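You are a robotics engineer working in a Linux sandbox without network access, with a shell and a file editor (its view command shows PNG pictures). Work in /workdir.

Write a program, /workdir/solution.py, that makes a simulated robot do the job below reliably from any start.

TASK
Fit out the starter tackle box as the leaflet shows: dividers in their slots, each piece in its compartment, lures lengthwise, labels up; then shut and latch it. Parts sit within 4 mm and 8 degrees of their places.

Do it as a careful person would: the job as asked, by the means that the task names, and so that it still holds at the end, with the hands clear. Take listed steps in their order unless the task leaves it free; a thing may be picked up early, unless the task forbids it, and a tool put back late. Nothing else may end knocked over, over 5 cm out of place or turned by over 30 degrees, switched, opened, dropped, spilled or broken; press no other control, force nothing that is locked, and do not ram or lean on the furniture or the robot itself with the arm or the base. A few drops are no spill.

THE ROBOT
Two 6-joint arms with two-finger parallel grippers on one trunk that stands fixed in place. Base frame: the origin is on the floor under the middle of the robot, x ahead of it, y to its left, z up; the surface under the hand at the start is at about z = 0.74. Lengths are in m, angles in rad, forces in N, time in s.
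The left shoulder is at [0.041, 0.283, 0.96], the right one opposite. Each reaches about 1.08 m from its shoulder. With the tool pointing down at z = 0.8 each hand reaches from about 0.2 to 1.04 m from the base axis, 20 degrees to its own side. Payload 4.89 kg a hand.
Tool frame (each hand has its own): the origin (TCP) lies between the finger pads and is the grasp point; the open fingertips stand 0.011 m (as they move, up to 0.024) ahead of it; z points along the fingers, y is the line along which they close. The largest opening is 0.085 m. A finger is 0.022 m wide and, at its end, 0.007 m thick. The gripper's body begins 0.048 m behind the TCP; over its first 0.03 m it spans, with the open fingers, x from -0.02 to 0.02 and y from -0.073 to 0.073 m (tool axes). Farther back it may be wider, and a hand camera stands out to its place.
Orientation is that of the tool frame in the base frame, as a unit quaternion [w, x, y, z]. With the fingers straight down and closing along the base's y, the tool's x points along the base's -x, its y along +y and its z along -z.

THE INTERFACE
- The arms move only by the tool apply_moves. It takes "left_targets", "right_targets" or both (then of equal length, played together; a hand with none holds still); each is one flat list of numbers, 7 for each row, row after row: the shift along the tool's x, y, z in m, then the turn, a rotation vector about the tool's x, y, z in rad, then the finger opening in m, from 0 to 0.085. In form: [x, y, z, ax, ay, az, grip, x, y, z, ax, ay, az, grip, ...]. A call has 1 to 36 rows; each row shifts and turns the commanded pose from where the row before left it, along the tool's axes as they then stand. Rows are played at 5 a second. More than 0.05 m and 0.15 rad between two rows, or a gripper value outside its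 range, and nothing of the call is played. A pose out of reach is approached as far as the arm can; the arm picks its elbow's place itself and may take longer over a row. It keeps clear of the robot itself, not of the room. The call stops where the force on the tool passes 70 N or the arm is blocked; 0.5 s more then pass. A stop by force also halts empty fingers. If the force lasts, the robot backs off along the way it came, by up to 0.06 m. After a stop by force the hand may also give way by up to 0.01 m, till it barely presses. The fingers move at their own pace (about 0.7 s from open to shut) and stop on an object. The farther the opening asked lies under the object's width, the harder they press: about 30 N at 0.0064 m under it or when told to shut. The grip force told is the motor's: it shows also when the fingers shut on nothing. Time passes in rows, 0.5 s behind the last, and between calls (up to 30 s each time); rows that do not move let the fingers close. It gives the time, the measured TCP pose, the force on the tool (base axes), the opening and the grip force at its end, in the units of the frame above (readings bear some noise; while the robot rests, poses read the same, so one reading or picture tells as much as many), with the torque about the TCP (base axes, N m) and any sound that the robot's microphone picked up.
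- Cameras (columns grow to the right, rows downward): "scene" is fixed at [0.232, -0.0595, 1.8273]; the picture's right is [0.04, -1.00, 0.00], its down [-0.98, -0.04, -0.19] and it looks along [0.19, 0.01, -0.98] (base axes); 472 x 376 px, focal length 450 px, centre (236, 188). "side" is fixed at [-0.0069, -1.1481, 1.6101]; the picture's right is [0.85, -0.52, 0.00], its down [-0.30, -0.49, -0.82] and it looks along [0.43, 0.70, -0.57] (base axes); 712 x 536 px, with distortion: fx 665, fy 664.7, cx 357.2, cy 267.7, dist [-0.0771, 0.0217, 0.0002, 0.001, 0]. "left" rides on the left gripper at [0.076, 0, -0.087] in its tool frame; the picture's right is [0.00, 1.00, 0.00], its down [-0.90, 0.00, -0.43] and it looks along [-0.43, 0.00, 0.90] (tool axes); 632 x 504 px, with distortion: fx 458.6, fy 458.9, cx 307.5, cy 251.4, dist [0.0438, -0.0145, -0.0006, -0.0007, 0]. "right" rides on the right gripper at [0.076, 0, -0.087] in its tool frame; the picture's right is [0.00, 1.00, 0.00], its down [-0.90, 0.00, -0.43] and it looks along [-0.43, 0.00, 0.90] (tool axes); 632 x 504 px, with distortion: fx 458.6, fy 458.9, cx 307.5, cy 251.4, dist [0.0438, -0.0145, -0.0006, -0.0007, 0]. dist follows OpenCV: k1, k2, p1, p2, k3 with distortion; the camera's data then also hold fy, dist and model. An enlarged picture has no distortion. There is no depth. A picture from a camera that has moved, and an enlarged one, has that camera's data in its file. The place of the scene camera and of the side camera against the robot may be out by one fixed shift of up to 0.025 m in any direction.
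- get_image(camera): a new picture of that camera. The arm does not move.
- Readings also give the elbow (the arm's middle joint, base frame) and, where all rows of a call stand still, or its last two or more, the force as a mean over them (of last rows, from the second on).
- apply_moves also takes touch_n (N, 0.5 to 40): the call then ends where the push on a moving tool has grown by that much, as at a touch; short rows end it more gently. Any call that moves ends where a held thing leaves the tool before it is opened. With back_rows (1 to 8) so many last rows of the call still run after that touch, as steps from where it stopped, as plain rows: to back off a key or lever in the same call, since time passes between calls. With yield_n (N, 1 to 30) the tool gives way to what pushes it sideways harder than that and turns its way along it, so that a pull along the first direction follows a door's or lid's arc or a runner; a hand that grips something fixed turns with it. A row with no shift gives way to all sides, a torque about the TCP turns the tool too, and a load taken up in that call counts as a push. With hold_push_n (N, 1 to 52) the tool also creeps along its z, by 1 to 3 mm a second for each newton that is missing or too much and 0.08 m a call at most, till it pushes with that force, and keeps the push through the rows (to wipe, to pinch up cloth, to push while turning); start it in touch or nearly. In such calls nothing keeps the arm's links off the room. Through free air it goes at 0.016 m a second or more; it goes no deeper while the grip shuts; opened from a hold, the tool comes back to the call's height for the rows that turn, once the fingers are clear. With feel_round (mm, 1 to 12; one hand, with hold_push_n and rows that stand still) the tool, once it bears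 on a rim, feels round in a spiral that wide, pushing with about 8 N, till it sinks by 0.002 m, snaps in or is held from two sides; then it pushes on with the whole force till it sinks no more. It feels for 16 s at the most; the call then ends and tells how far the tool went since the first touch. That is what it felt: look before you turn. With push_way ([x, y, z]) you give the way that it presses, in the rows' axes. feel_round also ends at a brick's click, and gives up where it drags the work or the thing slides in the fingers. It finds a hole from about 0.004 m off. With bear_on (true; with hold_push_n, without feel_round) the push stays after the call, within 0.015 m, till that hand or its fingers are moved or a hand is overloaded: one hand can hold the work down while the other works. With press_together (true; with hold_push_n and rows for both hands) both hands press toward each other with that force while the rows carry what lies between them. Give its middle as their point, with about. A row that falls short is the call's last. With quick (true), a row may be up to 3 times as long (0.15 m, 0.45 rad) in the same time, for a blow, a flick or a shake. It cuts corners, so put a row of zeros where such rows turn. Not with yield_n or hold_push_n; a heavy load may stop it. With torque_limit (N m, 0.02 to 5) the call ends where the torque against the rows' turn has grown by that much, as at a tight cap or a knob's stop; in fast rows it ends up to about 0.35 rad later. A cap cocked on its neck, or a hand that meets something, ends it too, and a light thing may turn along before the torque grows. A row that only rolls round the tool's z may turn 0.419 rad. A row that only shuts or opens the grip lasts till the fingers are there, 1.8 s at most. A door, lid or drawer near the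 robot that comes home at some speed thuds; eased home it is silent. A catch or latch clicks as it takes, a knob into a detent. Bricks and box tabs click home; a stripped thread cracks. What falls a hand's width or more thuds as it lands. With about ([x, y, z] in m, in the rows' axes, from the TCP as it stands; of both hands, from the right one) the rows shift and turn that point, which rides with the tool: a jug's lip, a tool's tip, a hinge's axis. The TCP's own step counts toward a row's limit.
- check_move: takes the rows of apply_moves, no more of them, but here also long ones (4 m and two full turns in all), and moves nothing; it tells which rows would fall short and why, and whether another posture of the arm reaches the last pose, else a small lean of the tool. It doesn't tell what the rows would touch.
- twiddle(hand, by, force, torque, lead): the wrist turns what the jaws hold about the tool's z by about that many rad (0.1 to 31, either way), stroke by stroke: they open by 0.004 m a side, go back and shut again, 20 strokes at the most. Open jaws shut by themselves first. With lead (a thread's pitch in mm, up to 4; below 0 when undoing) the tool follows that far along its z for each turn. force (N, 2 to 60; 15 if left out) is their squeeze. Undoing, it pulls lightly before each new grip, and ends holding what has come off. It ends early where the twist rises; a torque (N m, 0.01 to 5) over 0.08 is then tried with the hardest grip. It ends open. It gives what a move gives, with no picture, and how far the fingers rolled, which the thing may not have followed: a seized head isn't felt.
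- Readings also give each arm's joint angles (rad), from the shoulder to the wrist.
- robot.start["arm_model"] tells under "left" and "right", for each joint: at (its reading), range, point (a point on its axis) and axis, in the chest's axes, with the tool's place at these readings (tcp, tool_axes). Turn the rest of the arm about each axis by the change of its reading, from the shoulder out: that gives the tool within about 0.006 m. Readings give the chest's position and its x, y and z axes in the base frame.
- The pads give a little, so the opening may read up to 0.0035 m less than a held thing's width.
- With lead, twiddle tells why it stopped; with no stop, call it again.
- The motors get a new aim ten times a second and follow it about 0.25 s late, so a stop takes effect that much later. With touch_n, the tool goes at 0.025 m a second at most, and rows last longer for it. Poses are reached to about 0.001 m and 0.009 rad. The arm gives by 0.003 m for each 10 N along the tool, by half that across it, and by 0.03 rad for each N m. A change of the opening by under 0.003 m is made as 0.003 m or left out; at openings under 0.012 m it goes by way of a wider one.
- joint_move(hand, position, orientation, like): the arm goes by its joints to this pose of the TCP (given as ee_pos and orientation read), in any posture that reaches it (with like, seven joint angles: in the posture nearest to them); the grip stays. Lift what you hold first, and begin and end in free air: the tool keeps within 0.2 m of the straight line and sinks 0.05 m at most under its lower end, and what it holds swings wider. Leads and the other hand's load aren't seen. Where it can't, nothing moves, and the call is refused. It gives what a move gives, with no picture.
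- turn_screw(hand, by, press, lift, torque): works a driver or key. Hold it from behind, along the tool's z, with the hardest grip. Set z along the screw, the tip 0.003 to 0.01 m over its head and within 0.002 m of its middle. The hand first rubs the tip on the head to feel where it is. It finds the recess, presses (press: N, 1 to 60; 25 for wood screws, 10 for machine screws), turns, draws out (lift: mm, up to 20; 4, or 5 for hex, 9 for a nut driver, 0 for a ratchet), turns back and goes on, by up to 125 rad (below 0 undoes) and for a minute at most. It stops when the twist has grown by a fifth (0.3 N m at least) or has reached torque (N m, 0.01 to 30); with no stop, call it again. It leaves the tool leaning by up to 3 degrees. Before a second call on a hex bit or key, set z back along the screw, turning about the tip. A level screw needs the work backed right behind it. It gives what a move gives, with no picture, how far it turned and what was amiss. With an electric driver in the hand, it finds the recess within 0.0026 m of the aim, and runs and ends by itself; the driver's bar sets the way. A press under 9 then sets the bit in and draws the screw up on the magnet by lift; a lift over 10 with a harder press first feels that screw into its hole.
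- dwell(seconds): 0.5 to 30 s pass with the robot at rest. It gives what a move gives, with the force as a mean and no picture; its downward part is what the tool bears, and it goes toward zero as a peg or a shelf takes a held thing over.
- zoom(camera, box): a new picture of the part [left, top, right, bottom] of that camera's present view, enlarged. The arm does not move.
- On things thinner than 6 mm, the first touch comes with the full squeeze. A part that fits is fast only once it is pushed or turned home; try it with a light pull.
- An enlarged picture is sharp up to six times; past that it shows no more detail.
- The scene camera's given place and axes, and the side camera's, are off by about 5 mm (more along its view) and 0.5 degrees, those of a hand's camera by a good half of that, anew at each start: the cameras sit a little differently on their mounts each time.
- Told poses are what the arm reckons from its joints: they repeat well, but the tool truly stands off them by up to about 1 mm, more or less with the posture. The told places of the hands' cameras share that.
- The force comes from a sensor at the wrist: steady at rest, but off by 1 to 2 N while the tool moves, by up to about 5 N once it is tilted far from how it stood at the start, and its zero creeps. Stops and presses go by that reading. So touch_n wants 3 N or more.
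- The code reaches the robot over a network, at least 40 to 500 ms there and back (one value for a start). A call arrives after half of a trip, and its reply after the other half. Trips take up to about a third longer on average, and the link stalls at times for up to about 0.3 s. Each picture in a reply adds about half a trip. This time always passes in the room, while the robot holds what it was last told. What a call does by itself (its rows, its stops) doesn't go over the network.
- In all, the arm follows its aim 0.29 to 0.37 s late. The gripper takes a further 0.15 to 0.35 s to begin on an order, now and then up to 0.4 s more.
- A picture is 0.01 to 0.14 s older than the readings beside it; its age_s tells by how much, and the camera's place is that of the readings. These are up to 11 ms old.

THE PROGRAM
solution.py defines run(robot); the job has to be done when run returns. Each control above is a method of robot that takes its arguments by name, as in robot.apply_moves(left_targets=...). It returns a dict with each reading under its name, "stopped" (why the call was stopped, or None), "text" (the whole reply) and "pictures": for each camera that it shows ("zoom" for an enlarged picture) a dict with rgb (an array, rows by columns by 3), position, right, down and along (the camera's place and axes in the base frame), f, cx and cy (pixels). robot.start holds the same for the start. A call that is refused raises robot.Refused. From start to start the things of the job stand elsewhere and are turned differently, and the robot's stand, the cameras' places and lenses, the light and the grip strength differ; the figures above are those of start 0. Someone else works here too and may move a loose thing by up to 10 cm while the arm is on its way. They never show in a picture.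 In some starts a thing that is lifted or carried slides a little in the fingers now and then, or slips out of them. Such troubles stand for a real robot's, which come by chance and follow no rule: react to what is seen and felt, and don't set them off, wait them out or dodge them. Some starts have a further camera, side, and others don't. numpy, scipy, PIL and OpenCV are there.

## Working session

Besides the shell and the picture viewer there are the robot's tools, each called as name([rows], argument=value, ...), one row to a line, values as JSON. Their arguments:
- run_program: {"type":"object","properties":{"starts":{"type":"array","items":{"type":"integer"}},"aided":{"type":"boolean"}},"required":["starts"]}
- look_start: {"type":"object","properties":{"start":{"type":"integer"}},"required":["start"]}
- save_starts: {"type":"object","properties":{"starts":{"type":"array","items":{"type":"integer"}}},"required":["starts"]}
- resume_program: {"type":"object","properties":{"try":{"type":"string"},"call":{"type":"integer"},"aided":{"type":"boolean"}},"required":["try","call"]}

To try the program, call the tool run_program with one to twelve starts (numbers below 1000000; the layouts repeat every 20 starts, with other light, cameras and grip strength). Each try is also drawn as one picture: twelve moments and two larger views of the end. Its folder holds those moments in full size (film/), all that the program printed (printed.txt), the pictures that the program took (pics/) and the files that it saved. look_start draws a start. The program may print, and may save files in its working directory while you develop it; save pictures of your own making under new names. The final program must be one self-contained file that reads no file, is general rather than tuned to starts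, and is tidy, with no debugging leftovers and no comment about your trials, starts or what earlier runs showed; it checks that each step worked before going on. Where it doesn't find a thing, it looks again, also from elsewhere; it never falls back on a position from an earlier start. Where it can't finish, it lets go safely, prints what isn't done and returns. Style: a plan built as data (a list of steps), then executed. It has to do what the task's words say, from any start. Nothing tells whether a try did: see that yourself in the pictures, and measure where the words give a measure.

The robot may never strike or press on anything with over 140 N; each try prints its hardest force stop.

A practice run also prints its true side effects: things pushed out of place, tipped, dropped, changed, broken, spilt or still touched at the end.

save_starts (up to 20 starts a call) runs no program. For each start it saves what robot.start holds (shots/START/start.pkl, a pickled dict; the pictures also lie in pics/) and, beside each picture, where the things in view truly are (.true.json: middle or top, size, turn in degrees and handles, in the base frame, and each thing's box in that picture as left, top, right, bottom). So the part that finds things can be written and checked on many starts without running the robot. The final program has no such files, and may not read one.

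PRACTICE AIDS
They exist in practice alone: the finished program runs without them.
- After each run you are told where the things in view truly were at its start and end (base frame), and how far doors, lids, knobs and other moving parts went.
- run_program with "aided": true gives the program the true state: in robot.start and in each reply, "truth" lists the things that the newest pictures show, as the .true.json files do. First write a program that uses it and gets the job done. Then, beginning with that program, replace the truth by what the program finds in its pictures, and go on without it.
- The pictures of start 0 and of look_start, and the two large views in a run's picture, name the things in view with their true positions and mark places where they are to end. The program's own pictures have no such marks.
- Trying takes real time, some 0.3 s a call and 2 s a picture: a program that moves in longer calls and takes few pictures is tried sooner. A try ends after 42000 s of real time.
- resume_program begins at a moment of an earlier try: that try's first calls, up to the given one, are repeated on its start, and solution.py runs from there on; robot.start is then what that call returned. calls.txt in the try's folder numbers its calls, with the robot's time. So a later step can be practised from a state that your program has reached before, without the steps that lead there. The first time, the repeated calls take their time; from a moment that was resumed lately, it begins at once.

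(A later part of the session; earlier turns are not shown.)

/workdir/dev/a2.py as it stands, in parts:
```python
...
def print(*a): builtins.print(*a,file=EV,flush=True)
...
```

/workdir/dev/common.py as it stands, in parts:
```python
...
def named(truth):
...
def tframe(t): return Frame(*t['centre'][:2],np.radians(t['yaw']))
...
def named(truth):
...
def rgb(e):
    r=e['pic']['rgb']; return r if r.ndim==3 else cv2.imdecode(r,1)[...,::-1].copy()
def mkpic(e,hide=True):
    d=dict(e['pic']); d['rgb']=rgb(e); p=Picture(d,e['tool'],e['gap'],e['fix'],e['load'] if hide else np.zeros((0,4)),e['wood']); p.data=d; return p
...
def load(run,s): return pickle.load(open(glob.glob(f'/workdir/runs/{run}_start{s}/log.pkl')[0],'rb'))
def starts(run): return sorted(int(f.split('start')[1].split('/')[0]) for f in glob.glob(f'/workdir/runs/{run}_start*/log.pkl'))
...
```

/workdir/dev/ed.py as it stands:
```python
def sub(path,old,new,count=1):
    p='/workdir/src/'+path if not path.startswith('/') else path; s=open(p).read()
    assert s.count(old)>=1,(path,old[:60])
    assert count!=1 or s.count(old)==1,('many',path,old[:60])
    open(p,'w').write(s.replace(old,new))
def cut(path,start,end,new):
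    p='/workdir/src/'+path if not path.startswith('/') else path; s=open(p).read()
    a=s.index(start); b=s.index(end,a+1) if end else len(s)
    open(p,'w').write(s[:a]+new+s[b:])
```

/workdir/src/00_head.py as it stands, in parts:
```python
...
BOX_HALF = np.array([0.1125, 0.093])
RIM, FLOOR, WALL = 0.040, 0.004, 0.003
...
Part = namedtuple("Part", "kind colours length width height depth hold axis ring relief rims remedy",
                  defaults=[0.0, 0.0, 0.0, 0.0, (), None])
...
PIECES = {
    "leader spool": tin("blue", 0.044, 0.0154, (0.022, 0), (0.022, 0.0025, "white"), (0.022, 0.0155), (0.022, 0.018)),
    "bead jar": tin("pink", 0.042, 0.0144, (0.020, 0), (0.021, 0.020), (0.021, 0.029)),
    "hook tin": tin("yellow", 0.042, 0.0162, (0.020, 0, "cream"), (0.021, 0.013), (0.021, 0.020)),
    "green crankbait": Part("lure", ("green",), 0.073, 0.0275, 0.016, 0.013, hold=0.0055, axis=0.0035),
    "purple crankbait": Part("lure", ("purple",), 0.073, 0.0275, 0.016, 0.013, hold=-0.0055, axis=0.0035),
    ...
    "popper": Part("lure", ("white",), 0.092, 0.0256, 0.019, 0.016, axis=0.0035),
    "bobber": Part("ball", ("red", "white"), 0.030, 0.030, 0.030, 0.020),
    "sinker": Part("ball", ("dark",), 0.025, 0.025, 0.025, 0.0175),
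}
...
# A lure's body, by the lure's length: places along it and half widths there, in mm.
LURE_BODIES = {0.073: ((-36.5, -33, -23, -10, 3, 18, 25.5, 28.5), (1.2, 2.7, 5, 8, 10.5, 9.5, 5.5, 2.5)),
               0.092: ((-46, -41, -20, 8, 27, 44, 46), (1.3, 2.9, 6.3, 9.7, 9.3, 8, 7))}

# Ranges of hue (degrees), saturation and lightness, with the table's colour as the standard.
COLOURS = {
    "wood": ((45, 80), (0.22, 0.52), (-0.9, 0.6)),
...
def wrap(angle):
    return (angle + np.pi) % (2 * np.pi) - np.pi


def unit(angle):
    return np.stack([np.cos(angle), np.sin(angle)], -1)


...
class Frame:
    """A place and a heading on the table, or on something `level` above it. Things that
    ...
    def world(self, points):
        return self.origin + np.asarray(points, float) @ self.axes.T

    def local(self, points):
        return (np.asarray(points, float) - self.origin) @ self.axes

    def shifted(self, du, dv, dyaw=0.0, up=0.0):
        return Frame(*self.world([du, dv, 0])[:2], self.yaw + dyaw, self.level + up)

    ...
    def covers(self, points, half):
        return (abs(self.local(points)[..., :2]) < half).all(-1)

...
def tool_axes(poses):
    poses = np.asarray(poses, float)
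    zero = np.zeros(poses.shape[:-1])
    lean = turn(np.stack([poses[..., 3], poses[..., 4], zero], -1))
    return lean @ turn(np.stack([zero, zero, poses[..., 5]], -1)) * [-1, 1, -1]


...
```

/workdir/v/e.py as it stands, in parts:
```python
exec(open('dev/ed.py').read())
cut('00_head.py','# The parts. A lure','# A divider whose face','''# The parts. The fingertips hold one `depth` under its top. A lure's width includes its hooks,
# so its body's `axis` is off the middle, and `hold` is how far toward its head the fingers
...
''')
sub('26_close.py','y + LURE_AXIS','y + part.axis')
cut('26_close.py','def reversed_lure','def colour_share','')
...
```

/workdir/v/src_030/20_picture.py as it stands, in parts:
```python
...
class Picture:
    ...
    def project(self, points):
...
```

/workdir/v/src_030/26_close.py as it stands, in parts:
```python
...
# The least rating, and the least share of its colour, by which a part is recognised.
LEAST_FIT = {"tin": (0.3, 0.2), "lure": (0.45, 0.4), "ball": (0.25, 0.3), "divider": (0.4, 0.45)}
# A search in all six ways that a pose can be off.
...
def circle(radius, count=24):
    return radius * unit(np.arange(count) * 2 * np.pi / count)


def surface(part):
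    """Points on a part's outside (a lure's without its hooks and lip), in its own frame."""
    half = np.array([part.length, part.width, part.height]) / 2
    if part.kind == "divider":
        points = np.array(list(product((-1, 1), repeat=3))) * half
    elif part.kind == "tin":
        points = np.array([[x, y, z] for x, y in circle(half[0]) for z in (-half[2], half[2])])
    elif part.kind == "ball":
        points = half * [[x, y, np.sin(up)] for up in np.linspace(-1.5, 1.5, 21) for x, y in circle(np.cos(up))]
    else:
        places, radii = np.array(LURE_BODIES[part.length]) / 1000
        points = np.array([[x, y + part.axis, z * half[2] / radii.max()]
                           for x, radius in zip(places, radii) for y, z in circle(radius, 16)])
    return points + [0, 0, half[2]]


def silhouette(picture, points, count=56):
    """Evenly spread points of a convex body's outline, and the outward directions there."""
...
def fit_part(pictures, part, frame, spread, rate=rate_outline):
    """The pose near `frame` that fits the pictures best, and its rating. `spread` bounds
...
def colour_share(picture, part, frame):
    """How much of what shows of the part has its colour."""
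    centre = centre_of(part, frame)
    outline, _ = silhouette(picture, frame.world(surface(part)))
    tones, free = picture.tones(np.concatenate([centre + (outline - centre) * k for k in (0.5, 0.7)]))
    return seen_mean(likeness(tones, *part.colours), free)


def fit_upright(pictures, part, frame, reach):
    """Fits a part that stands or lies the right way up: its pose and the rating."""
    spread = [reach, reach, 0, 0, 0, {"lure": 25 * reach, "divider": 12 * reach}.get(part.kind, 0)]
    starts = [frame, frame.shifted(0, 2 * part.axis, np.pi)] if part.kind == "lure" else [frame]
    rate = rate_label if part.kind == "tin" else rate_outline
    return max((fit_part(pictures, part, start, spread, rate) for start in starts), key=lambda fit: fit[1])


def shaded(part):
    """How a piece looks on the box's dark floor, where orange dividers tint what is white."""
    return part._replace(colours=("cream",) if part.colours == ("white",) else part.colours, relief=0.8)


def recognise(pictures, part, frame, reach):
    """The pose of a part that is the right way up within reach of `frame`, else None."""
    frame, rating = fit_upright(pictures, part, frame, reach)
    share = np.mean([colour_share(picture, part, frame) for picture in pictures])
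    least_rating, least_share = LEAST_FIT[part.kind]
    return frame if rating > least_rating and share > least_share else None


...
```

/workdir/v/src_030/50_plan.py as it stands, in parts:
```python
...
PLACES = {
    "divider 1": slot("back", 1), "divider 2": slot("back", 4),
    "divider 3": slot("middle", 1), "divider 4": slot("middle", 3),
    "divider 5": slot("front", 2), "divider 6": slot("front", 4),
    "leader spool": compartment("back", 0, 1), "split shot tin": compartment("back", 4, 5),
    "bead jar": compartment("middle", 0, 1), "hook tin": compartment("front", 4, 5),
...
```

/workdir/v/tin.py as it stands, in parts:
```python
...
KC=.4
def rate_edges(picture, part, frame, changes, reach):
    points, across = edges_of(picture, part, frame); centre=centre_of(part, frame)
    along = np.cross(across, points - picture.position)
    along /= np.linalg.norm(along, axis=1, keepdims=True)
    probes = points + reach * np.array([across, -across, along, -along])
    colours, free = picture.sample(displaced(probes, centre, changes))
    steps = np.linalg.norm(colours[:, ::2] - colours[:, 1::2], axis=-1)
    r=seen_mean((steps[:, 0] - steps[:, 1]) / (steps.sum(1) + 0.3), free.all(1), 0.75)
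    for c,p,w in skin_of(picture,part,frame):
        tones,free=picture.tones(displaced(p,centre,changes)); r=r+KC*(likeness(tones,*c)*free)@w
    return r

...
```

```bash
cd /workdir; cat > dev/t_inbox.py <<'EOF'
exec(open('/workdir/dev/common.py').read())
np.set_printoptions(precision=1)
def cases(runs,kinds):
  for run in runs:
    for s in starts(run):
        L=load(run,s); k=0; cnt={}
        while k<len(L)-1:
            e=L[k]; n=e['part']; E=[]
            while k<len(L) and L[k]['name'] in('examine_upright','examine_piece') and L[k]['part']==n: E.append(L[k]); k+=1
            if not E: k+=1; continue
            if k>=len(L) or PIECES[n].kind not in kinds: continue
            T=named(E[-1]['truth'])
            if n not in T or 'box' not in T or not tframe(T['box']).covers(T[n]['centre'],BOX_HALF): continue
            cnt[n]=cnt.get(n,0)+1
            if cnt[n]<=2: yield run,s,n,E,T,L[k]
if __name__=='__main__':
  R={}
  for run,s,n,E,T,nx in cases(sys.argv[1].split(','),sys.argv[2]):
    B=tframe(T['box']); c=np.array(T[n]['centre']); true=B.local(c)[:2]; box=Frame(*nx['box']); P=[mkpic(e) for e in E[-2:]]
    f=recognise(P,shaded(PIECES[n]),box.shifted(*PLACES[n],FLOOR),.014)
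    if f is None: print(s,n,'miss'); continue
    err=(box.local(f.origin)[:2]-true)*1e3; R.setdefault(n,[]).append(err)
    if np.linalg.norm(err)>1.5: print(s,n,err,'true',(true-PLACES[n][:2])*1e3,'world',(f.xy-c[:2])*1e3,'cams',[(B.local(p.position)[:2]-true)*1e3 for p in P])
  for n in R: print(n,len(R[n]),'mean',np.mean(R[n],0),'rms',np.sqrt(np.mean(np.square(R[n]),0)),'max %.1f'%np.linalg.norm(R[n],axis=1).max())
EOF
ls runs | sed 's/_.*//' | uniq -c | tail -9 | tr '\n' ' '; python3 dev/t_inbox.py 030,024 ball,tin,lure
```

```text
     10 022       2 023      10 024       1 025       1 026       1 027       1 028       6 029      10 030 220 leader spool [-2.9  0.5] true [-0.8  0.2] world [1.9 1.7] cams [array([ -1.6, -28.4]), array([ -0.1, -26.7])]
220 split shot tin [ 3.9 -2.6] true [-0.7 -1.1] world [-4.1 -3.6] cams [array([ -0.7, -26.1]), array([ -0.2, -26.5])]
220 bead jar [1.9 0.5] true [0.7 1.4] world [ 0.5 -2.6] cams [array([ 12.5, -26.6]), array([ -1.8, -27.7])]
220 hook tin [-5.1  4. ] true [-0.1 -0.5] world [5.4 4.6] cams [array([20.7, 10.8]), array([23.2, -1.2])]
220 bobber [ 1.8 -0. ] true [-0.1  1.1] world [-0.5 -1.5] cams [array([ -3. , -25.4]), array([23.4, -1.1])]
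221 leader spool [ 2.6 -4.5] true [ 1.6 -0.7] world [ 2.4 -4.2] cams [array([ -0.5, -28.3]), array([ -0.9, -29.8])]
221 bobber [ 1.9 -1.3] true [ 0.1 -0.4] world [ 2.3 -1.3] cams [array([-0.4, 26. ]), array([-24.1,  -1.7])]
222 bead jar [3.1 2.1] true [-0.1  0.2] world [-3.7 -0.4] cams [array([23.8, 11.2]), array([25.9, -3.4])]
222 hook tin [-3.9 -7.6] true [-0.4 -0.8] world [7.2 3. ] cams [array([21.5, 16.2]), array([27. ,  3.1])]
224 bead jar [2.6 3.7] true [2.6 0.4] world [-2.2 -3.1] cams [array([22.1,  0.2]), array([22.4, -1.4])]
224 bobber [-0.7  1.5] true [ 0.2 -1.7] world [ 1.4 -1.1] cams [array([  0.1, -25.6]), array([24.6,  1.3])]
225 bead jar [-4.9  5.8] true [ 0.8 -0. ] world [-2.8  6.6] cams [array([-29.7,   1.5]), array([-29.1,   1.3])]
225 bobber [-1.9 -0.6] true [-1. -1.] world [-2.8 -1. ] cams [array([  1.9, -21.8]), array([23.2,  2.2])]
225 bobber [-2.7  0.7] true [-0.8 -2. ] world [-2.2  0.9] cams [array([ 0.6, 30.8]), array([-27.4,   1.5])]
225 sinker [ 0.3 -1.6] true [-0.8 -1.7] world [-0.4 -1.7] cams [array([ -0.5, -25. ]), array([30. ,  4.6])]
226 hook tin [-1.   3.3] true [-1.5 -0.1] world [-2.3  2.1] cams [array([-22. ,  12.4]), array([-24.6,  -0.1])]
226 bobber [-1.6 -1.4] true [0.8 1.4] world [ 0.1 -1.7] cams [array([-0.2, 25. ]), array([-25.9,  -3.3])]
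226 sinker [-1.2 -1.3] true [ 0.6 -0.8] world [-0.1 -1.7] cams [array([  0.1, -24.4]), array([-26.6,   1.1])]
227 split shot tin [2.8 9.3] true [ 0.2 -1.5] world [7.  1.6] cams [array([-0.8, 24.9]), array([-1.1, 23.9])]
228 leader spool [-4.5  1.6] true [-0.3 -0.5] world [2.6 4.4] cams [array([ -1.4, -25. ]), array([  0.4, -23.8])]
228 bobber [2.1 0.3] true [1.5 0.4] world [-1.2 -1.1] cams [array([  0.9, -30. ]), array([26.5, -1.7])]
228 bobber [ 2.3 -0.4] true [-0.3 -4.3] world [-0.7 -1.5] cams [array([ -0.1, -21.2]), array([23.4,  4.9])]
228 sinker [ 1.5 -0.3] true [ 0.2 -3.4] world [-0.3 -1.3] cams [array([  0.1, -20.4]), array([23.2,  5.4])]
229 leader spool [-0.4 -6. ] true [0.3 1.4] world [ 5.1 -2.6] cams [array([-9.8, 20.7]), array([-0.6, 23. ])]
229 bobber [-2.3 -0.9] true [-0.1  3. ] world [-1.3 -1.7] cams [array([-0.1, 26.4]), array([-25.2,  -1.2])]
200 leader spool [-4.3  1.3] true [ 3.9 -1. ] world [1.  0.1] cams [array([ -8.4, -25.7]), array([ -4.3, -25.1])]
200 bead jar [-8.2  0.5] true [ 3.7 -0.9] world [1.7 3.2] cams [array([ -6.8, -24.6]), array([ -2.8, -24.9])]
200 green crankbait [1.8 0.3] true [0.6 0.4] world [ 0.2 -2.5] cams [array([-22.9,   1. ]), array([  1.2, -23.5])]
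200 purple crankbait miss
200 purple crankbait miss
200 bobber [ 2.4 -0.5] true [ 0.3 -1.1] world [-1.5 -2.2] cams [array([  1.4, -23.1]), array([26.5,  1.6])]
200 bobber [ 1.8 -0.8] true [-0.9  1.6] world [-0.3 -1. ] cams [array([ -4.4, -26.6]), array([23.9, -3.7])]
200 sinker [1.7 0.2] true [-1.5 -1.4] world [ 0.8 -2. ] cams [array([ -3.6, -22.6]), array([25.4,  0.2])]
201 leader spool [-3.4  3.6] true [ 0.6 -0.6] world [-4.2  3.1] cams [array([-14.1, -25. ]), array([  1.4, -26.9])]
201 split shot tin [13.2 -4. ] true [-4.1 -0.6] world [ 9.4 -3. ] cams [array([  1.5, -26.9]), array([  0.8, -26.1])]
201 hook tin [3.9 0.9] true [0.4 0.5] world [4.8 1.3] cams [array([-25.3, -14.4]), array([-23.8, -15. ])]
201 purple crankbait [ 1.2 -1.1] true [0.8 0.3] world [1.4 0.4] cams [array([-27.4,   4.3]), array([ -5.8, -22.6])]
201 bobber [-2.6 -0.5] true [ 0.1 -0.4] world [-2.  -0.2] cams [array([ 5.2, 25.2]), array([-23.4,   4.5])]
201 sinker [-1.7 -1.4] true [-0.7 -1.8] world [-2.  -1.1] cams [array([ 5.2, 26.3]), array([-23.7,   5.4])]
201 sinker [-2.1 -0.9] true [0.8 3.1] world [-1.8 -0.9] cams [array([-2.1, 25. ]), array([-27.9,  -3.9])]
201 split shot tin [-4.3  1.1] true [-0.1 -1. ] world [-3.1  0. ] cams [array([-25.7,  -1. ]), array([-25.8,  -0.3])]
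201 bobber [-2.1 -1. ] true [ 0.1 -0.4] world [-1.4 -0.6] cams [array([-18.1,  22.8]), array([-23.4, -16.5])]
202 split shot tin [-4.2 -2.4] true [-0.   1.2] world [4.4 0.1] cams [array([ 3.5, 24.4]), array([ 3.8, 24.5])]
202 hook tin miss
202 hook tin miss
202 bobber [1.3 1. ] true [-0.3  1.4] world [-1.9  1.3] cams [array([-1.1, 18.1]), array([-21.8,  -6.9])]
202 sinker [0.6 1.4] true [0.5 0.8] world [-1.7  0.5] cams [array([-2. , 19.7]), array([-21.9,  -5. ])]
203 leader spool [-5.1  0.5] true [ 0.1 -0.2] world [4.  4.2] cams [array([ 19.7, -15.8]), array([24.1, -2.7])]
203 bead jar [-4.3  0.9] true [ 0.5 -0.1] world [3.6 2.9] cams [array([ 20.7, -15.2]), array([24.3, -2.2])]
204 bead jar [1.2 3.2] true [ 0.6 -0.1] world [-1.3 -4.6] cams [array([25.4,  2.6]), array([25.7,  2.5])]
204 hook tin [ 4.4 -3.1] true [ 0.3 -0.9] world [-3.5  3.4] cams [array([23.8, -1.4]), array([24.9,  0.3])]
204 bobber [2.1 1. ] true [1.3 0.6] world [-2.3 -1.6] cams [array([  2.1, -26.2]), array([26.7,  1.6])]
204 bobber [1.4 1.2] true [ 0.2 -2.4] world [-1.3 -1.5] cams [array([ -0.3, -21.8]), array([24.8,  2.2])]
204 sinker [-1.8  1.5] true [ 0.6 -0.7] world [ 1.4 -1.3] cams [array([ 0.9, 26.1]), array([-25.8,   0.2])]
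204 sinker [-2.   2.1] true [ 0.6 -0.7] world [ 2.  -2.1] cams [array([ -1.4, -24.3]), array([21.8,  2.6])]
205 green crankbait [ 1.7 -0.9] true [-0.4  1.2] world [ 1.1 -0.1] cams [array([-28.4,   0.1]), array([ -1.1, -28.1])]
205 bobber [-0.7 -1.4] true [0.8 0.7] world [-1.7 -0.7] cams [array([ -3.2, -27.6]), array([26.5, -0.6])]
205 popper [ 1.  -1.3] true [-3.8  0.4] world [ 0.6 -1. ] cams [array([-24.9,   1.2]), array([  3.1, -27.2])]
205 split shot tin [3.3 0.6] true [-0.7 -0.3] world [-0.4  1.1] cams [array([  1.9, -28.1])]
205 popper [ 1.4 -2.2] true [-1.8  0.8] world [ 0.4 -2.4] cams [array([28.1, -2.1]), array([ 0.1, 28.2])]
205 green crankbait [-1.4  0.5] true [-0.2  0.2] world [-1.8  1.2] cams [array([-3.5, 29.1]), array([-31.5,   0.6])]
205 bobber [-0.2 -1.6] true [0.8 0.7] world [-1.3 -0.8] cams [array([  0.9, -28.1]), array([26.4,  2.6])]
206 split shot tin [4.2 0.5] true [-4.  -0.3] world [-0.3  1.6] cams [array([  3., -21.]), array([ -0.1, -21.1])]
206 bead jar [ 2.9 -3.2] true [ 0.1 -1.6] world [ 5.1 -2.1] cams [array([-19.3,  13.1]), array([-23.7,   2.3])]
206 popper [ 1.8 -1. ] true [-2.4 -0.3] world [ 2.2 -0.2] cams [array([-25.5,   1.2]), array([  1.3, -27.5])]
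206 bobber [-0.7 -1.4] true [-1.3 -2. ] world [-0.7 -2.3] cams [array([ 1.9, 28.2]), array([-27.3,   2.4])]
206 bobber [-1.2 -1.1] true [0.5 0.5] world [-1.7 -1.7] cams [array([ -2.7, -28. ]), array([26.7, -1.6])]
206 split shot tin [-5.1 -0.4] true [0.4 0.3] world [-4.9 -2.8] cams [array([-28.6,   0.1]), array([-29.1,   1.8])]
206 popper [1.9 0. ] true [-2.7 -1.3] world [1.6 0.3] cams [array([-25.7,   1.9]), array([  1.1, -26.9])]
207 leader spool [ 0.5 -4.4] true [-1.3 -0.3] world [-2.5 -3.7] cams [array([  2.2, -25.4]), array([  2.1, -25.1])]
207 purple crankbait [ 1.1 -1.8] true [-2.2  1.4] world [ 0.9 -1.8] cams [array([-20.4,   1.3]), array([  1.8, -23.9])]
207 bobber [ 1. -2.] true [0.6 0.1] world [ 0.  -2.3] cams [array([ -2.6, -23.5]), array([23.2, -0.9])]
207 sinker [ 1.3 -1.6] true [-1.3  0. ] world [ 0. -2.] cams [array([ -2. , -23.6]), array([24.6, -2. ])]
207 purple crankbait [ 1.4 -1.2] true [-2.2  1.4] world [ 0.8 -1.5] cams [array([ -1.1, -22.1]), array([24. ,  0.9])]
207 bobber [-1.8 -0.8] true [0.6 0.1] world [-1.4 -0.1] cams [array([25.2, -2.9]), array([ 1.6, 22.5])]
207 sinker [ 1.6 -1.5] true [-1.3  0. ] world [ 0.4 -2.9] cams [array([ 0.1, 22.1]), array([-23.7,  -1.7])]
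208 leader spool [-3.6  0.8] true [ 3.5 -0.5] world [2.  3.4] cams [array([ -3.9, -23.2]), array([ -0.4, -22.8])]
208 bead jar [-9.2 -0.7] true [ 1.3 -0.8] world [1.  5.4] cams [array([ 10.7, -19.6]), array([ -0.6, -23.5])]
208 green crankbait [-2.6 -0. ] true [2.4 0.5] world [1.7 3.2] cams [array([ -6.8, -27.2]), array([23.8, -1.3])]
208 bobber [2.5 0.2] true [-1.1 -1.7] world [-0.2 -0.9] cams [array([ -4.6, -27.6]), array([25.2, -1.3])]
208 sinker [1.9 0.6] true [-0.2 -1.5] world [ 0.5 -1. ] cams [array([ -3.6, -25.9]), array([25.4,  1.9])]
208 green crankbait [-2.5 -1.3] true [2.4 0.5] world [0.1 3.8] cams [array([-4.8, 28.5]), array([-33.6,  -0.2])]
208 bobber [2.7 0.3] true [-1.1 -1.7] world [ 0.1 -1.3] cams [array([  0. , -27.8]), array([25.9,  2.8])]
209 leader spool [-1.3  2.5] true [1.1 0.9] world [-2.3  0.1] cams [array([ 1.8, 22.1]), array([ 1.7, 22.2])]
209 split shot tin [2.9 0.7] true [-1.  -2.6] world [ 1.  -0.7] cams [array([ 4.6, 24.4])]
209 hook tin [4.  0.8] true [-1.1 -0.9] world [ 0.9 -0.4] cams [array([-0.7, 21.7]), array([ 2.4, 21.5])]
209 green crankbait [-2.2 -2. ] true [0.3 0.3] world [ 0.  -1.9] cams [array([-27.7,   2.3]), array([ -2. , -27.1])]
209 purple crankbait [-1.9 -0. ] true [ 0.7 -1.2] world [ 0.1 -1. ] cams [array([26.7, -3. ]), array([ 2.8, 28.9])]
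209 bobber [-1.6 -0.3] true [ 1.3 -1.2] world [ 0. -1.] cams [array([ 2.9, 28.2]), array([-27.6,   2.4])]
209 sinker [-2.9 -1. ] true [1.9 0.5] world [-0.  -1.7] cams [array([ 3. , 27.4]), array([-28.1,   2.4])]
209 popper [ 1.7 -0.8] true [-2.6 -0.2] world [1.5 1. ] cams [array([-24.1,   1.6]), array([  2.2, -27.9])]
209 green crankbait [-1.9 -1.9] true [0.3 0.3] world [ 0.2 -2.2] cams [array([ -1.6, -29.5]), array([27.6, -1. ])]
209 purple crankbait [-1.9 -0.1] true [ 0.7 -1.2] world [ 0.2 -1.2] cams [array([27.7,  0.3]), array([-0.9, 28. ])]
209 bobber [-1.7 -0.6] true [ 1.3 -1.2] world [ 0.1 -0.9] cams [array([ 0.3, 26.9]), array([-27.2,  -1.2])]
209 sinker [-2.4 -0.8] true [1.9 0.5] world [-0.4 -1.5] cams [array([-28. ,  -1.2]), array([  2.4, -28.5])]
leader spool 28 mean [-1. -0.] rms [2.  1.9] max 6.0
split shot tin 28 mean [0.6 0. ] rms [3.3 2.1] max 13.8
bead jar 27 mean [-0.7  0.5] rms [2.9 1.7] max 9.2
hook tin 27 mean [ 0.  -0.1] rms [1.9 1.9] max 8.6
bobber 30 mean [ 0.2 -0.4] rms [1.8 1. ] max 2.8
sinker 22 mean [-0.1 -0.5] rms [1.5 1.2] max 3.0
popper 17 mean [ 0.8 -0.6] rms [1.  0.8] max 2.6
green crankbait 18 mean [-0.2 -0.6] rms [1.4 0.9] max 3.0
purple crankbait 16 mean [ 0.5 -0.7] rms [1.1 0.8] max 2.1
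```

```bash
cd /workdir; cat > dev/t_ballpic.py <<'EOF'
__name__='x'; exec(open('/workdir/dev/t_inbox.py').read())
ims=[]
for run,s,n,E,T,nx in cases(['030'],'ball'):
    if s not in (225,228,229) or len(E)<2 or any(i[0]==(s,n) for i in ims): continue
    B=tframe(T['box']); c=np.array(T[n]['centre']); box=Frame(*nx['box']); P=[mkpic(e) for e in E[-2:]]
    f=recognise(P,shaded(PIECES[n]),box.shifted(*PLACES[n],FLOOR),.014); col=[]
    for p,e in zip(P,E[-2:]):
        u,v=p.project(c).astype(int); im=cv2.resize(rgb(e)[v-45:v+45,u-45:u+45],None,fx=2.6,fy=2.6,interpolation=cv2.INTER_CUBIC); im=np.uint8(255*(im/255.)**.7)
        for fr,co in((f,(0,255,255)),):
            o,_=silhouette(p,fr.world(surface(PIECES[n])),24)
            for q in (p.project(o)-[u-45,v-45]+.5)*2.6-.5: cv2.circle(im,tuple(np.round(q).astype(int)),1,co,-1)
        col.append(im)
    ims.append(((s,n),np.vstack(col)))
cv2.imwrite('/tmp/b.png',np.hstack([i[1] for i in ims])[...,::-1])
EOF
python3 dev/t_ballpic.py
```

```text
(no output)
```

View /tmp/b.png

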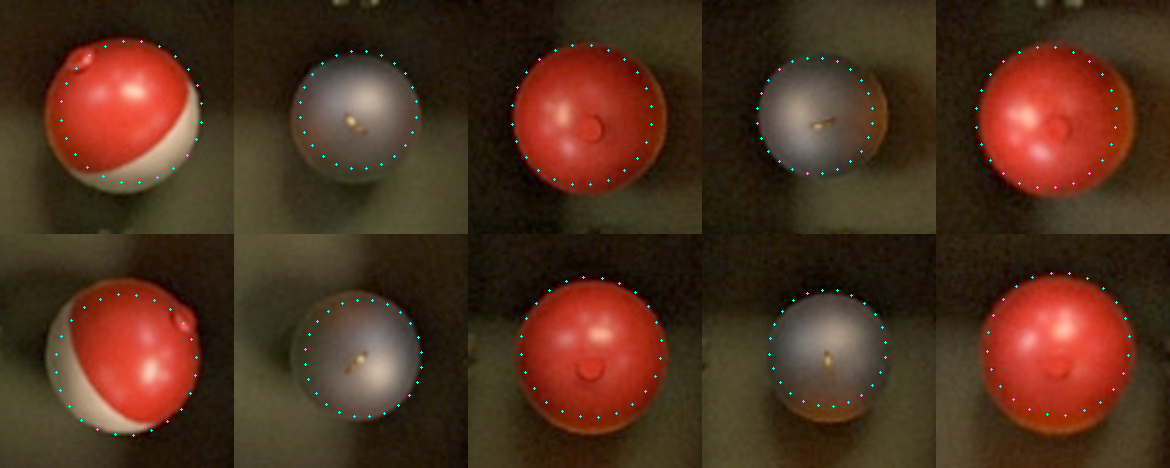

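```bash
cd /workdir; python3 - <<'EOF'
exec(open('/workdir/dev/common.py').read())
for s in (225,228,229,220):
    T=named(load('030',s)[0]['truth'])
    print(s,[(n[:6],T[n]['size'],T[n]['foot_top_z']) for n in T if n in (PIECES if s==225 else ('bobber','sinker'))])
EOF
```

```text
225 [('leader', [0.044, 0.044, 0.018], [0.74, 0.758]), ('popper', [0.092, 0.026, 0.019], [0.74, 0.759]), ('split ', [0.042, 0.042, 0.02], [0.74, 0.76]), ('bead j', [0.042, 0.042, 0.029], [0.74, 0.769]), ('bobber', [0.031, 0.029, 0.031], [0.74, 0.771]), ('green ', [0.073, 0.028, 0.016], [0.74, 0.756]), ('purple', [0.073, 0.028, 0.016], [0.74, 0.756]), ('sinker', [0.026, 0.025, 0.026], [0.74, 0.766]), ('hook t', [0.042, 0.042, 0.02], [0.74, 0.76])]
228 [('bobber', [0.031, 0.029, 0.031], [0.74, 0.771]), ('sinker', [0.026, 0.025, 0.026], [0.74, 0.766])]
229 [('bobber', [0.031, 0.029, 0.031], [0.74, 0.771]), ('sinker', [0.026, 0.025, 0.026], [0.74, 0.766])]
220 [('bobber', [0.031, 0.029, 0.031], [0.74, 0.771]), ('sinker', [0.026, 0.025, 0.026], [0.74, 0.766])]
```

```bash
cd /workdir; python3 - <<'EOF'
exec(open('/workdir/dev/ed.py').read())
sub('26_close.py','''points = half * [[x, y, np.sin(up)]''','''points = half[[0, 0, 0]] * [[x, y, np.sin(up)]''')
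EOF
cat > dev/t_rad.py <<'EOF'
__name__='x'; exec(open('/workdir/dev/t_inbox.py').read())
cv2.setNumThreads(1); n0=sys.argv[1]; H={'bobber':.031,'sinker':.026}[n0]
C=[(T,nx,[mkpic(e) for e in E[-2:]]) for run,s,n,E,T,nx in cases(['030','024'],'ball') if n==n0 and len(E)>1]
for d in H+np.array([-.001,0,.0005,.001,.0015]):
    part=shaded(PIECES[n0]._replace(length=d,height=H)); R=[];W=[];Q=[]
    for T,nx,P in C:
        B=tframe(T['box']); c=np.array(T[n0]['centre']); box=Frame(*nx['box']); f,r=fit_upright(P,part,box.shifted(*PLACES[n0],FLOOR),.014)
        R.append((box.local(f.origin)-B.local(c))[:2]*1e3); W.append((f.xy-c[:2])*1e3); Q.append(r)
    print(n0,'%.1f'%(d*1e3),'rating %.2f min %.2f'%(np.mean(Q),min(Q)),'rel rms',np.sqrt(np.mean(np.square(R),0)),'max %.1f'%np.linalg.norm(R,axis=1).max(),'world mean',np.mean(W,0),'sd',np.std(W,0))
EOF
python3 dev/t_rad.py bobber & python3 dev/t_rad.py sinker; wait
```

```text
sinker 25.0 rating 0.61 min 0.44 rel rms [1.5 1.2] max 3.1 world mean [-0.4 -1.3] sd [1.  0.7]
sinker 26.0 rating 0.55 min 0.39 rel rms [1.2 1. ] max 2.7 world mean [-0.2 -0.9] sd [0.9 0.7]
sinker 26.5 rating 0.56 min 0.45 rel rms [0.7 0.6] max 1.9 world mean [0.4 0.2] sd [0.7 0.8]
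sinker 27.0 rating 0.61 min 0.48 rel rms [0.6 0.6] max 1.3 world mean [0.3 0.4] sd [0.7 0.7]
sinker 27.5 rating 0.63 min 0.51 rel rms [0.6 0.6] max 1.2 world mean [0.1 0.4] sd [0.7 0.7]
bobber 30.0 rating 0.51 min 0.44 rel rms [1.7 1. ] max 2.8 world mean [-0.9 -1. ] sd [1.  0.8]
bobber 31.0 rating 0.52 min 0.26 rel rms [1.3 1.4] max 5.9 world mean [-0.4 -0.8] sd [1.4 0.7]
bobber 31.5 rating 0.56 min 0.27 rel rms [0.7 1.7] max 6.2 world mean [ 0.2 -0.4] sd [1.7 0.9]
bobber 32.0 rating 0.65 min 0.26 rel rms [0.6 1.6] max 6.4 world mean [ 0.4 -0. ] sd [1.6 0.9]
bobber 32.5 rating 0.68 min 0.26 rel rms [0.6 1.7] max 7.0 world mean [0.5 0. ] sd [1.7 1. ]
```

```bash
cd /workdir; python3 - <<'EOF'
exec(open('/workdir/dev/ed.py').read())
sub('00_head.py','''Part("ball", ("red", "white"), 0.030, 0.030, 0.030, 0.020)''','''Part("ball", ("red", "white"), 0.0322, 0.030, 0.031, 0.021)''')
sub('00_head.py','''Part("ball", ("dark",), 0.025, 0.025, 0.025, 0.0175)''','''Part("ball", ("dark",), 0.0273, 0.025, 0.026, 0.0185)''')
EOF
cat > dev/t_rad2.py <<'EOF'
__name__='x'; exec(open('/workdir/dev/t_inbox.py').read())
cv2.setNumThreads(1); _s=surface
C=[(n,T,nx,[mkpic(e) for e in E[-2:]]) for run,s,n,E,T,nx in cases(['024'],'lure') if len(E)==2]
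B0={k:np.array(v) for k,v in LURE_BODIES.items()}
for n0 in ('crank','popper'):
  for dr,dl in sys.argv[1]=='0' and ((0,0),(.4,0),(.8,0)) or ((.4,.7),(.8,.7),(.4,1.4)):
    for k in B0:
        b=B0[k].copy(); b[1]+=dr; b[0]*=1+2*dl/np.ptp(b[0]); LURE_BODIES[k]=b
    R=[];W=[];Q=[]
    for n,T,nx,P in C:
        if n0 not in n: continue
        B=tframe(T['box']); c=np.array(T[n]['centre']); box=Frame(*nx['box']); f,r=fit_upright(P,shaded(PIECES[n]),box.shifted(*PLACES[n],FLOOR),.014)
        e=(box.local(f.origin)-B.local(c))[:2]*1e3
        if np.linalg.norm(e)<5: R.append(e); W.append((f.xy-c[:2])*1e3); Q.append(r)
    print(n0,len(R),dr,dl,'rating %.2f min %.2f'%(np.mean(Q),min(Q)),'rel mean',np.mean(R,0),'rms',np.sqrt(np.mean(np.square(R),0)),'max %.1f'%np.linalg.norm(R,axis=1).max(),'world mean',np.mean(W,0))
EOF
python3 dev/t_rad2.py 0 & python3 dev/t_rad2.py 1; wait
cat > dev/t_ballpic.py <<'EOF'
__name__='x'; exec(open('/workdir/dev/t_inbox.py').read())
ims=[]
for run,s,n,E,T,nx in cases(['030','024'],'ball'):
    if n!='bobber' or len(E)<2: continue
    B=tframe(T['box']); c=np.array(T[n]['centre']); box=Frame(*nx['box']); P=[mkpic(e) for e in E[-2:]]
    f,r=fit_upright(P,shaded(PIECES[n]),box.shifted(*PLACES[n],FLOOR),.014); col=[]
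    if r>.5: continue
    print(s,r,(f.xy-c[:2])*1e3,[e['name'] for e in E])
    for p,e in zip(P,E[-2:]):
        u,v=p.project(c).astype(int); im=cv2.resize(rgb(e)[v-45:v+45,u-45:u+45],None,fx=2.,fy=2.,interpolation=cv2.INTER_CUBIC); im=np.uint8(255*(im/255.)**.7)
        o,_=silhouette(p,f.world(surface(PIECES[n])),24)
        for q in (p.project(o)-[u-45,v-45]+.5)*2.-.5: cv2.circle(im,tuple(np.round(q).astype(int)),1,(0,255,255),-1)
        col.append(im)
    ims.append(np.hstack(col))
cv2.imwrite('/tmp/b.png',np.hstack(ims[:3])[...,::-1])
EOF
python3 dev/t_ballpic.py
```

```text
crank 30 0.4 0.7 rating 0.89 min 0.66 rel mean [ 0.6 -0.6] rms [0.9 0.8] max 2.6 world mean [0.1 0.2]
crank 30 0.8 0.7 rating 0.89 min 0.74 rel mean [ 0.7 -0.7] rms [0.9 0.9] max 2.9 world mean [0.1 0.1]
crank 30 0.4 1.4 rating 0.87 min 0.65 rel mean [ 0.4 -0.6] rms [0.8 0.8] max 2.3 world mean [0.1 0.2]
popper 16 0.4 0.7 rating 0.97 min 0.89 rel mean [ 0.7 -0.4] rms [0.9 0.6] max 2.2 world mean [0.4 0.2]
popper 16 0.8 0.7 rating 0.97 min 0.91 rel mean [ 0.8 -0.4] rms [1.  0.6] max 2.2 world mean [0.5 0.1]
popper 16 0.4 1.4 rating 0.96 min 0.89 rel mean [ 0.4 -0.4] rms [0.6 0.6] max 1.8 world mean [0.4 0.2]
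crank 30 0 0 rating 0.77 min 0.58 rel mean [ 0.2 -0.7] rms [1.2 0.9] max 3.0 world mean [ 0.1 -0.1]
crank 30 0.4 0 rating 0.87 min 0.64 rel mean [ 0.7 -0.6] rms [1.  0.8] max 2.7 world mean [0.2 0.1]
crank 30 0.8 0 rating 0.90 min 0.75 rel mean [ 0.8 -0.7] rms [1.  0.8] max 3.0 world mean [0.2 0.1]
popper 16 0 0 rating 0.90 min 0.81 rel mean [ 0.7 -0.5] rms [1.  0.6] max 2.0 world mean [0.4 0.1]
popper 16 0.4 0 rating 0.96 min 0.88 rel mean [ 1.1 -0.4] rms [1.3 0.6] max 3.0 world mean [0.6 0.3]
popper 16 0.8 0 rating 0.97 min 0.92 rel mean [ 1.4 -0.3] rms [1.5 0.5] max 2.8 world mean [0.7 0.1]
209 0.27674620153001905 [ 6.8 -0.7] ['examine_piece', 'examine_piece']
209 0.2616736058504074 [ 5.7 -3.4] ['examine_piece', 'examine_piece']
```

View /tmp/b.png

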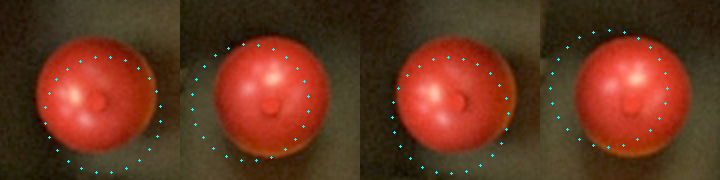

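```bash
cd /workdir; python3 - <<'EOF'
exec(open('/workdir/dev/ed.py').read())
cut('00_head.py','LURE_BODIES = ','\n# Ranges of hue','''LURE_BODIES = {0.073: ((-38, -34.4, -24, -10.4, 3, 18.8, 26.6, 29.7), (1.8, 3.3, 5.6, 8.6, 11.1, 10.1, 6.1, 3.1)),
               0.092: ((-47.4, -42.2, -20.6, 8.2, 27.8, 45.3, 47.4), (1.8, 3.4, 6.8, 10.2, 9.8, 8.5, 7.5))}
''')
sub('00_head.py','axis=0.0035','axis=0.003',3)
EOF
cat > dev/t_rad.py <<'EOF'
__name__='x'; exec(open('/workdir/dev/t_inbox.py').read())
cv2.setNumThreads(1); n0=sys.argv[1]
sets={'box':[(T,[mkpic(e) for e in E[-2:]],shaded(PIECES[n0])) for run,s,n,E,T,nx in cases(['030','024'],'ball') if n==n0 and len(E)>1]}
A=[]
for run in('030','024'):
  for s in starts(run):
    E=[e for e in load(run,s) if e['part']==n0 and e['name']=='aim_at' and n0 in named(e['truth']) and not Frame(*e['box']).covers(named(e['truth'])[n0]['centre'],BOX_HALF)]
    A+=[(named(e['truth']),[mkpic(e)],PIECES[n0]) for e in E[:2]]
sets['table']=A; rng=np.random.default_rng(0)
for key,C in sets.items():
  for rate in (rate_outline,rate_fallen):
    W=[];Q=[];X=[];S=[]
    for T,P,part in C:
        c=np.array(T[n0]['centre']); lev=FLOOR*(key=='box'); f,r=fit_part(P,part,Frame(*c[:2]+rng.uniform(-.005,.005,2),0,lev),[.014,.014,0,0,0,0],rate)
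        W.append(np.r_[f.xy-c[:2],0]@tool_axes(P[-1].tool)*1e3); Q.append(r); S.append(np.mean([colour_share(p,part,f) for p in P]))
        X.append(fit_part(P,part,Frame(*c[:2]+.045*unit(rng.uniform(0,7)),0,lev),[.014,.014,0,0,0,0],rate)[1])
    print(n0,key,rate.__name__,len(C),'rating %.2f min %.2f absent %.2f share %.2f'%(np.mean(Q),min(Q),max(X),min(S)),'tool mean',np.mean(W,0)[:2],'sd',np.std(W,0)[:2],'max %.1f'%np.linalg.norm(W,axis=1).max())
EOF
python3 dev/t_rad.py bobber & python3 dev/t_rad.py sinker; wait
```

```text
sinker box rate_outline 22 rating 0.62 min 0.51 absent 0.25 share 0.51 tool mean [-0.3 -0.3] sd [0.7 0.7] max 2.0
sinker box rate_fallen 22 rating 0.77 min 0.72 absent 0.32 share 0.53 tool mean [-0.2 -0.3] sd [0.6 0.6] max 1.8
sinker table rate_outline 40 rating 0.34 min 0.26 absent 0.39 share 0.45 tool mean [-0.5  1.4] sd [1.1 1.7] max 4.5
sinker table rate_fallen 40 rating 0.81 min 0.64 absent 0.55 share 0.48 tool mean [-0.3  0.1] sd [0.6 0.6] max 1.9
bobber box rate_outline 30 rating 0.67 min 0.27 absent 0.33 share 0.72 tool mean [-0.4 -0.5] sd [0.7 1.6] max 6.8
bobber box rate_fallen 30 rating 0.95 min 0.89 absent 0.42 share 0.79 tool mean [-0.4 -0.2] sd [0.6 0.6] max 1.8
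bobber table rate_outline 40 rating 0.28 min 0.22 absent 0.27 share 0.77 tool mean [0.8 0.4] sd [2.2 1.9] max 6.0
bobber table rate_fallen 40 rating 0.94 min 0.90 absent 0.41 share 0.90 tool mean [0.1 0.3] sd [0.7 0.6] max 1.8
```

```bash
cd /workdir; cat > dev/t_rad3.py <<'EOF'
__name__='x'; exec(open('/workdir/dev/t_inbox.py').read())
cv2.setNumThreads(1); rate=globals()[sys.argv[1]]
sets={'box':[(n,T,[mkpic(e) for e in E[-2:]],shaded(PIECES[n])) for run,s,n,E,T,nx in cases(['024'],'lure') if len(E)==2]}
A=[]
for run in('024',):
  for s in starts(run):
   L=load(run,s)
   for n in PIECES:
    E=[e for e in L if PIECES[n].kind=='lure' and e['part']==n and e['name']=='aim_at' and n in named(e['truth']) and n in e['seen'] and np.linalg.norm(e['seen'][n][0][:2]-named(e['truth'])[n]['centre'][:2])<.015]
    A+=[(n,named(e['truth']),[mkpic(e)],PIECES[n]) for e in E[:2]]
sets['table']=A; rng=np.random.default_rng(0)
for key,C in sets.items():
  for n0 in('crank','popper'):
    W=[];Q=[];X=[];S=[];D=[]
    for n,T,P,part in C:
        if n0 not in n: continue
        c=np.array(T[n]['centre']); lev=FLOOR*(key=='box'); t=Frame(*c[:2],np.radians(T[n]['yaw']),lev); sp=[.014,.014,0,0,0,.35]; st=t.shifted(*rng.uniform(-.005,.005,2),.1)
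        f,r=fit_part(P,part,st,sp,rate); D.append(r-fit_part(P,part,st.shifted(0,2*part.axis,np.pi),sp,rate)[1])
        W.append(np.r_[t.local(f.origin)[:2]*1e3,np.degrees(wrap(f.yaw-t.yaw))]); Q.append(r); S.append(np.mean([colour_share(p,part,f) for p in P]))
        X.append(fit_part(P,part,t.shifted(0,.045*rng.choice([-1,1])),sp,rate)[1])
    print(n0,key,rate.__name__,len(Q),'rating %.2f min %.2f absent %.2f share %.2f'%(np.mean(Q),min(Q),max(X),min(S)),'rev margin %.2f min %.2f'%(np.mean(D),min(D)),'mean',np.mean(W,0),'sd',np.std(W,0),'max',abs(np.array(W)).max(0))
EOF
python3 dev/t_rad3.py rate_outline & python3 dev/t_rad3.py rate_fallen; wait
```

```text
crank box rate_outline 30 rating 0.87 min 0.69 absent 0.31 share 0.57 rev margin 0.43 min 0.33 mean [ 0.3  0.1 -0.2] sd [0.7 0.6 0.6] max [1.8 1.4 1.6]
popper box rate_outline 16 rating 0.96 min 0.89 absent 0.28 share 0.88 rev margin 0.45 min 0.35 mean [ 0.6  0.2 -0.4] sd [0.9 0.5 0.6] max [1.8 1.  1.8]
crank table rate_outline 40 rating 0.82 min 0.76 absent 0.15 share 0.76 rev margin 0.38 min 0.28 mean [ 0.5  0.1 -0.3] sd [1.  0.7 0.7] max [2.6 1.5 2.1]
popper table rate_outline 18 rating 0.74 min 0.53 absent 0.14 share 0.60 rev margin 0.34 min 0.21 mean [ 1.8  0.2 -0.2] sd [0.8 0.6 0.8] max [3.3 1.1 2.2]
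crank box rate_fallen 30 rating 0.90 min 0.64 absent 0.34 share 0.60 rev margin 0.29 min 0.13 mean [-0.   0.2 -0.2] sd [1.  0.6 0.8] max [3.2 1.4 2.9]
popper box rate_fallen 16 rating 1.14 min 1.11 absent 0.74 share 0.90 rev margin 0.37 min 0.31 mean [ 0.4  0.2 -0.4] sd [0.9 0.5 0.7] max [1.6 1.3 2. ]
crank table rate_fallen 40 rating 0.82 min 0.74 absent 0.35 share 0.76 rev margin 0.25 min 0.16 mean [ 0.5  0.3 -0.4] sd [1.2 0.7 1. ] max [2.9 1.6 4.7]
popper table rate_fallen 18 rating 0.94 min 0.79 absent 0.35 share 0.62 rev margin 0.27 min 0.15 mean [ 2.9  0.2 -0.2] sd [2.  0.6 0.8] max [8.4 1.1 2.2]
```

```bash
cd /workdir; python3 - <<'EOF'
exec(open('/workdir/dev/ed.py').read())
cut('00_head.py','LURE_BODIES = ','\n# Ranges of hue','''LURE_BODIES = {0.073: ((-37.5, -34, -23.5, -10, 3.5, 19, 27, 30), (1.8, 3.3, 5.6, 8.6, 11.1, 10.1, 6.1, 3.1)),
               0.092: ((-46, -41, -19, 10, 29, 46, 48), (1.8, 3.4, 6.8, 10.2, 9.8, 8.5, 7.5))}
''')
sub('28_fallen.py','rate_fallen','rate_edges',9)
sub('26_close.py','''    rate = rate_label if part.kind == "tin" else rate_outline
''','''    rate = {"tin": rate_label, "ball": rate_edges}.get(part.kind, rate_outline)
''')
sub('26_close.py','"ball": (0.25, 0.3)','"ball": (0.58, 0.3)')
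EOF
sed -i 's/rate_fallen/rate_edges/g' dev/*.py; python3 dev/t_rad3.py rate_outline; grep -B3 -A3 "bead jar has slipped" runs/030_start226/events.txt | cut -c1-120 | tail -4; grep -A14 "> stow divider 3" runs/030_start226/events.txt | cut -c1-150 | head -30
```

```text
crank box rate_outline 30 rating 0.88 min 0.69 absent 0.31 share 0.57 rev margin 0.44 min 0.33 mean [-0.   0.2 -0.2] sd [0.7 0.6 0.6] max [1.6 1.4 1.6]
popper box rate_outline 16 rating 0.97 min 0.88 absent 0.29 share 0.88 rev margin 0.45 min 0.35 mean [-0.2  0.2 -0.5] sd [1.  0.5 0.8] max [2.8 0.9 2.4]
crank table rate_outline 40 rating 0.83 min 0.76 absent 0.17 share 0.76 rev margin 0.39 min 0.29 mean [ 0.   0.1 -0.3] sd [0.9 0.7 0.7] max [2.2 1.5 2.4]
popper table rate_outline 18 rating 0.77 min 0.55 absent 0.16 share 0.60 rev margin 0.36 min 0.22 mean [ 0.8  0.1 -0.2] sd [0.7 0.6 0.7] max [2.5 1.1 2.2]
stow bead jar: the bead jar has slipped out
  754 MISS all bead jar at [-63.8  94.9   0. ] true [(array([-159.8, -274.3,   21. ]), 90)]
  790 ALLERR bead jar [-25.1 342.4   6.6] tilt 179 true 90 box [-83.   60.9  27.6] tin
  790 pick left tin 0 lean 0.15  room 0.6
183 > stow divider 3
  183 pick left divider 0 lean 0  room 8.2
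  197 STOP stopped in row 4 (left hand): the held thing left the tool; the commanded pose is now the measured one
stow divider 3: the divider 3 has not come along
  198 pick left divider 0 lean 0  room 9.0
stow divider 3: the divider 3 does not go into its place
  236 set aside
  267 all divider 3 [-0.6 -0.4 -1.2] tilt 1 true 0 box [ -31.4 -204.1   16.8] divider
stow divider 3: the divider 3 does not go into its place
  267 pick right divider 0 lean 0  room 20.0
  314 touch 0.5
316 > stow divider 4
  316 pick left divider 0 lean 0 60 room 14.0
  373 STOP stopped in row 2 (left hand): it sank and bears again, or is held from two sides; the commanded pose is now th
  387 touch -0.1
```

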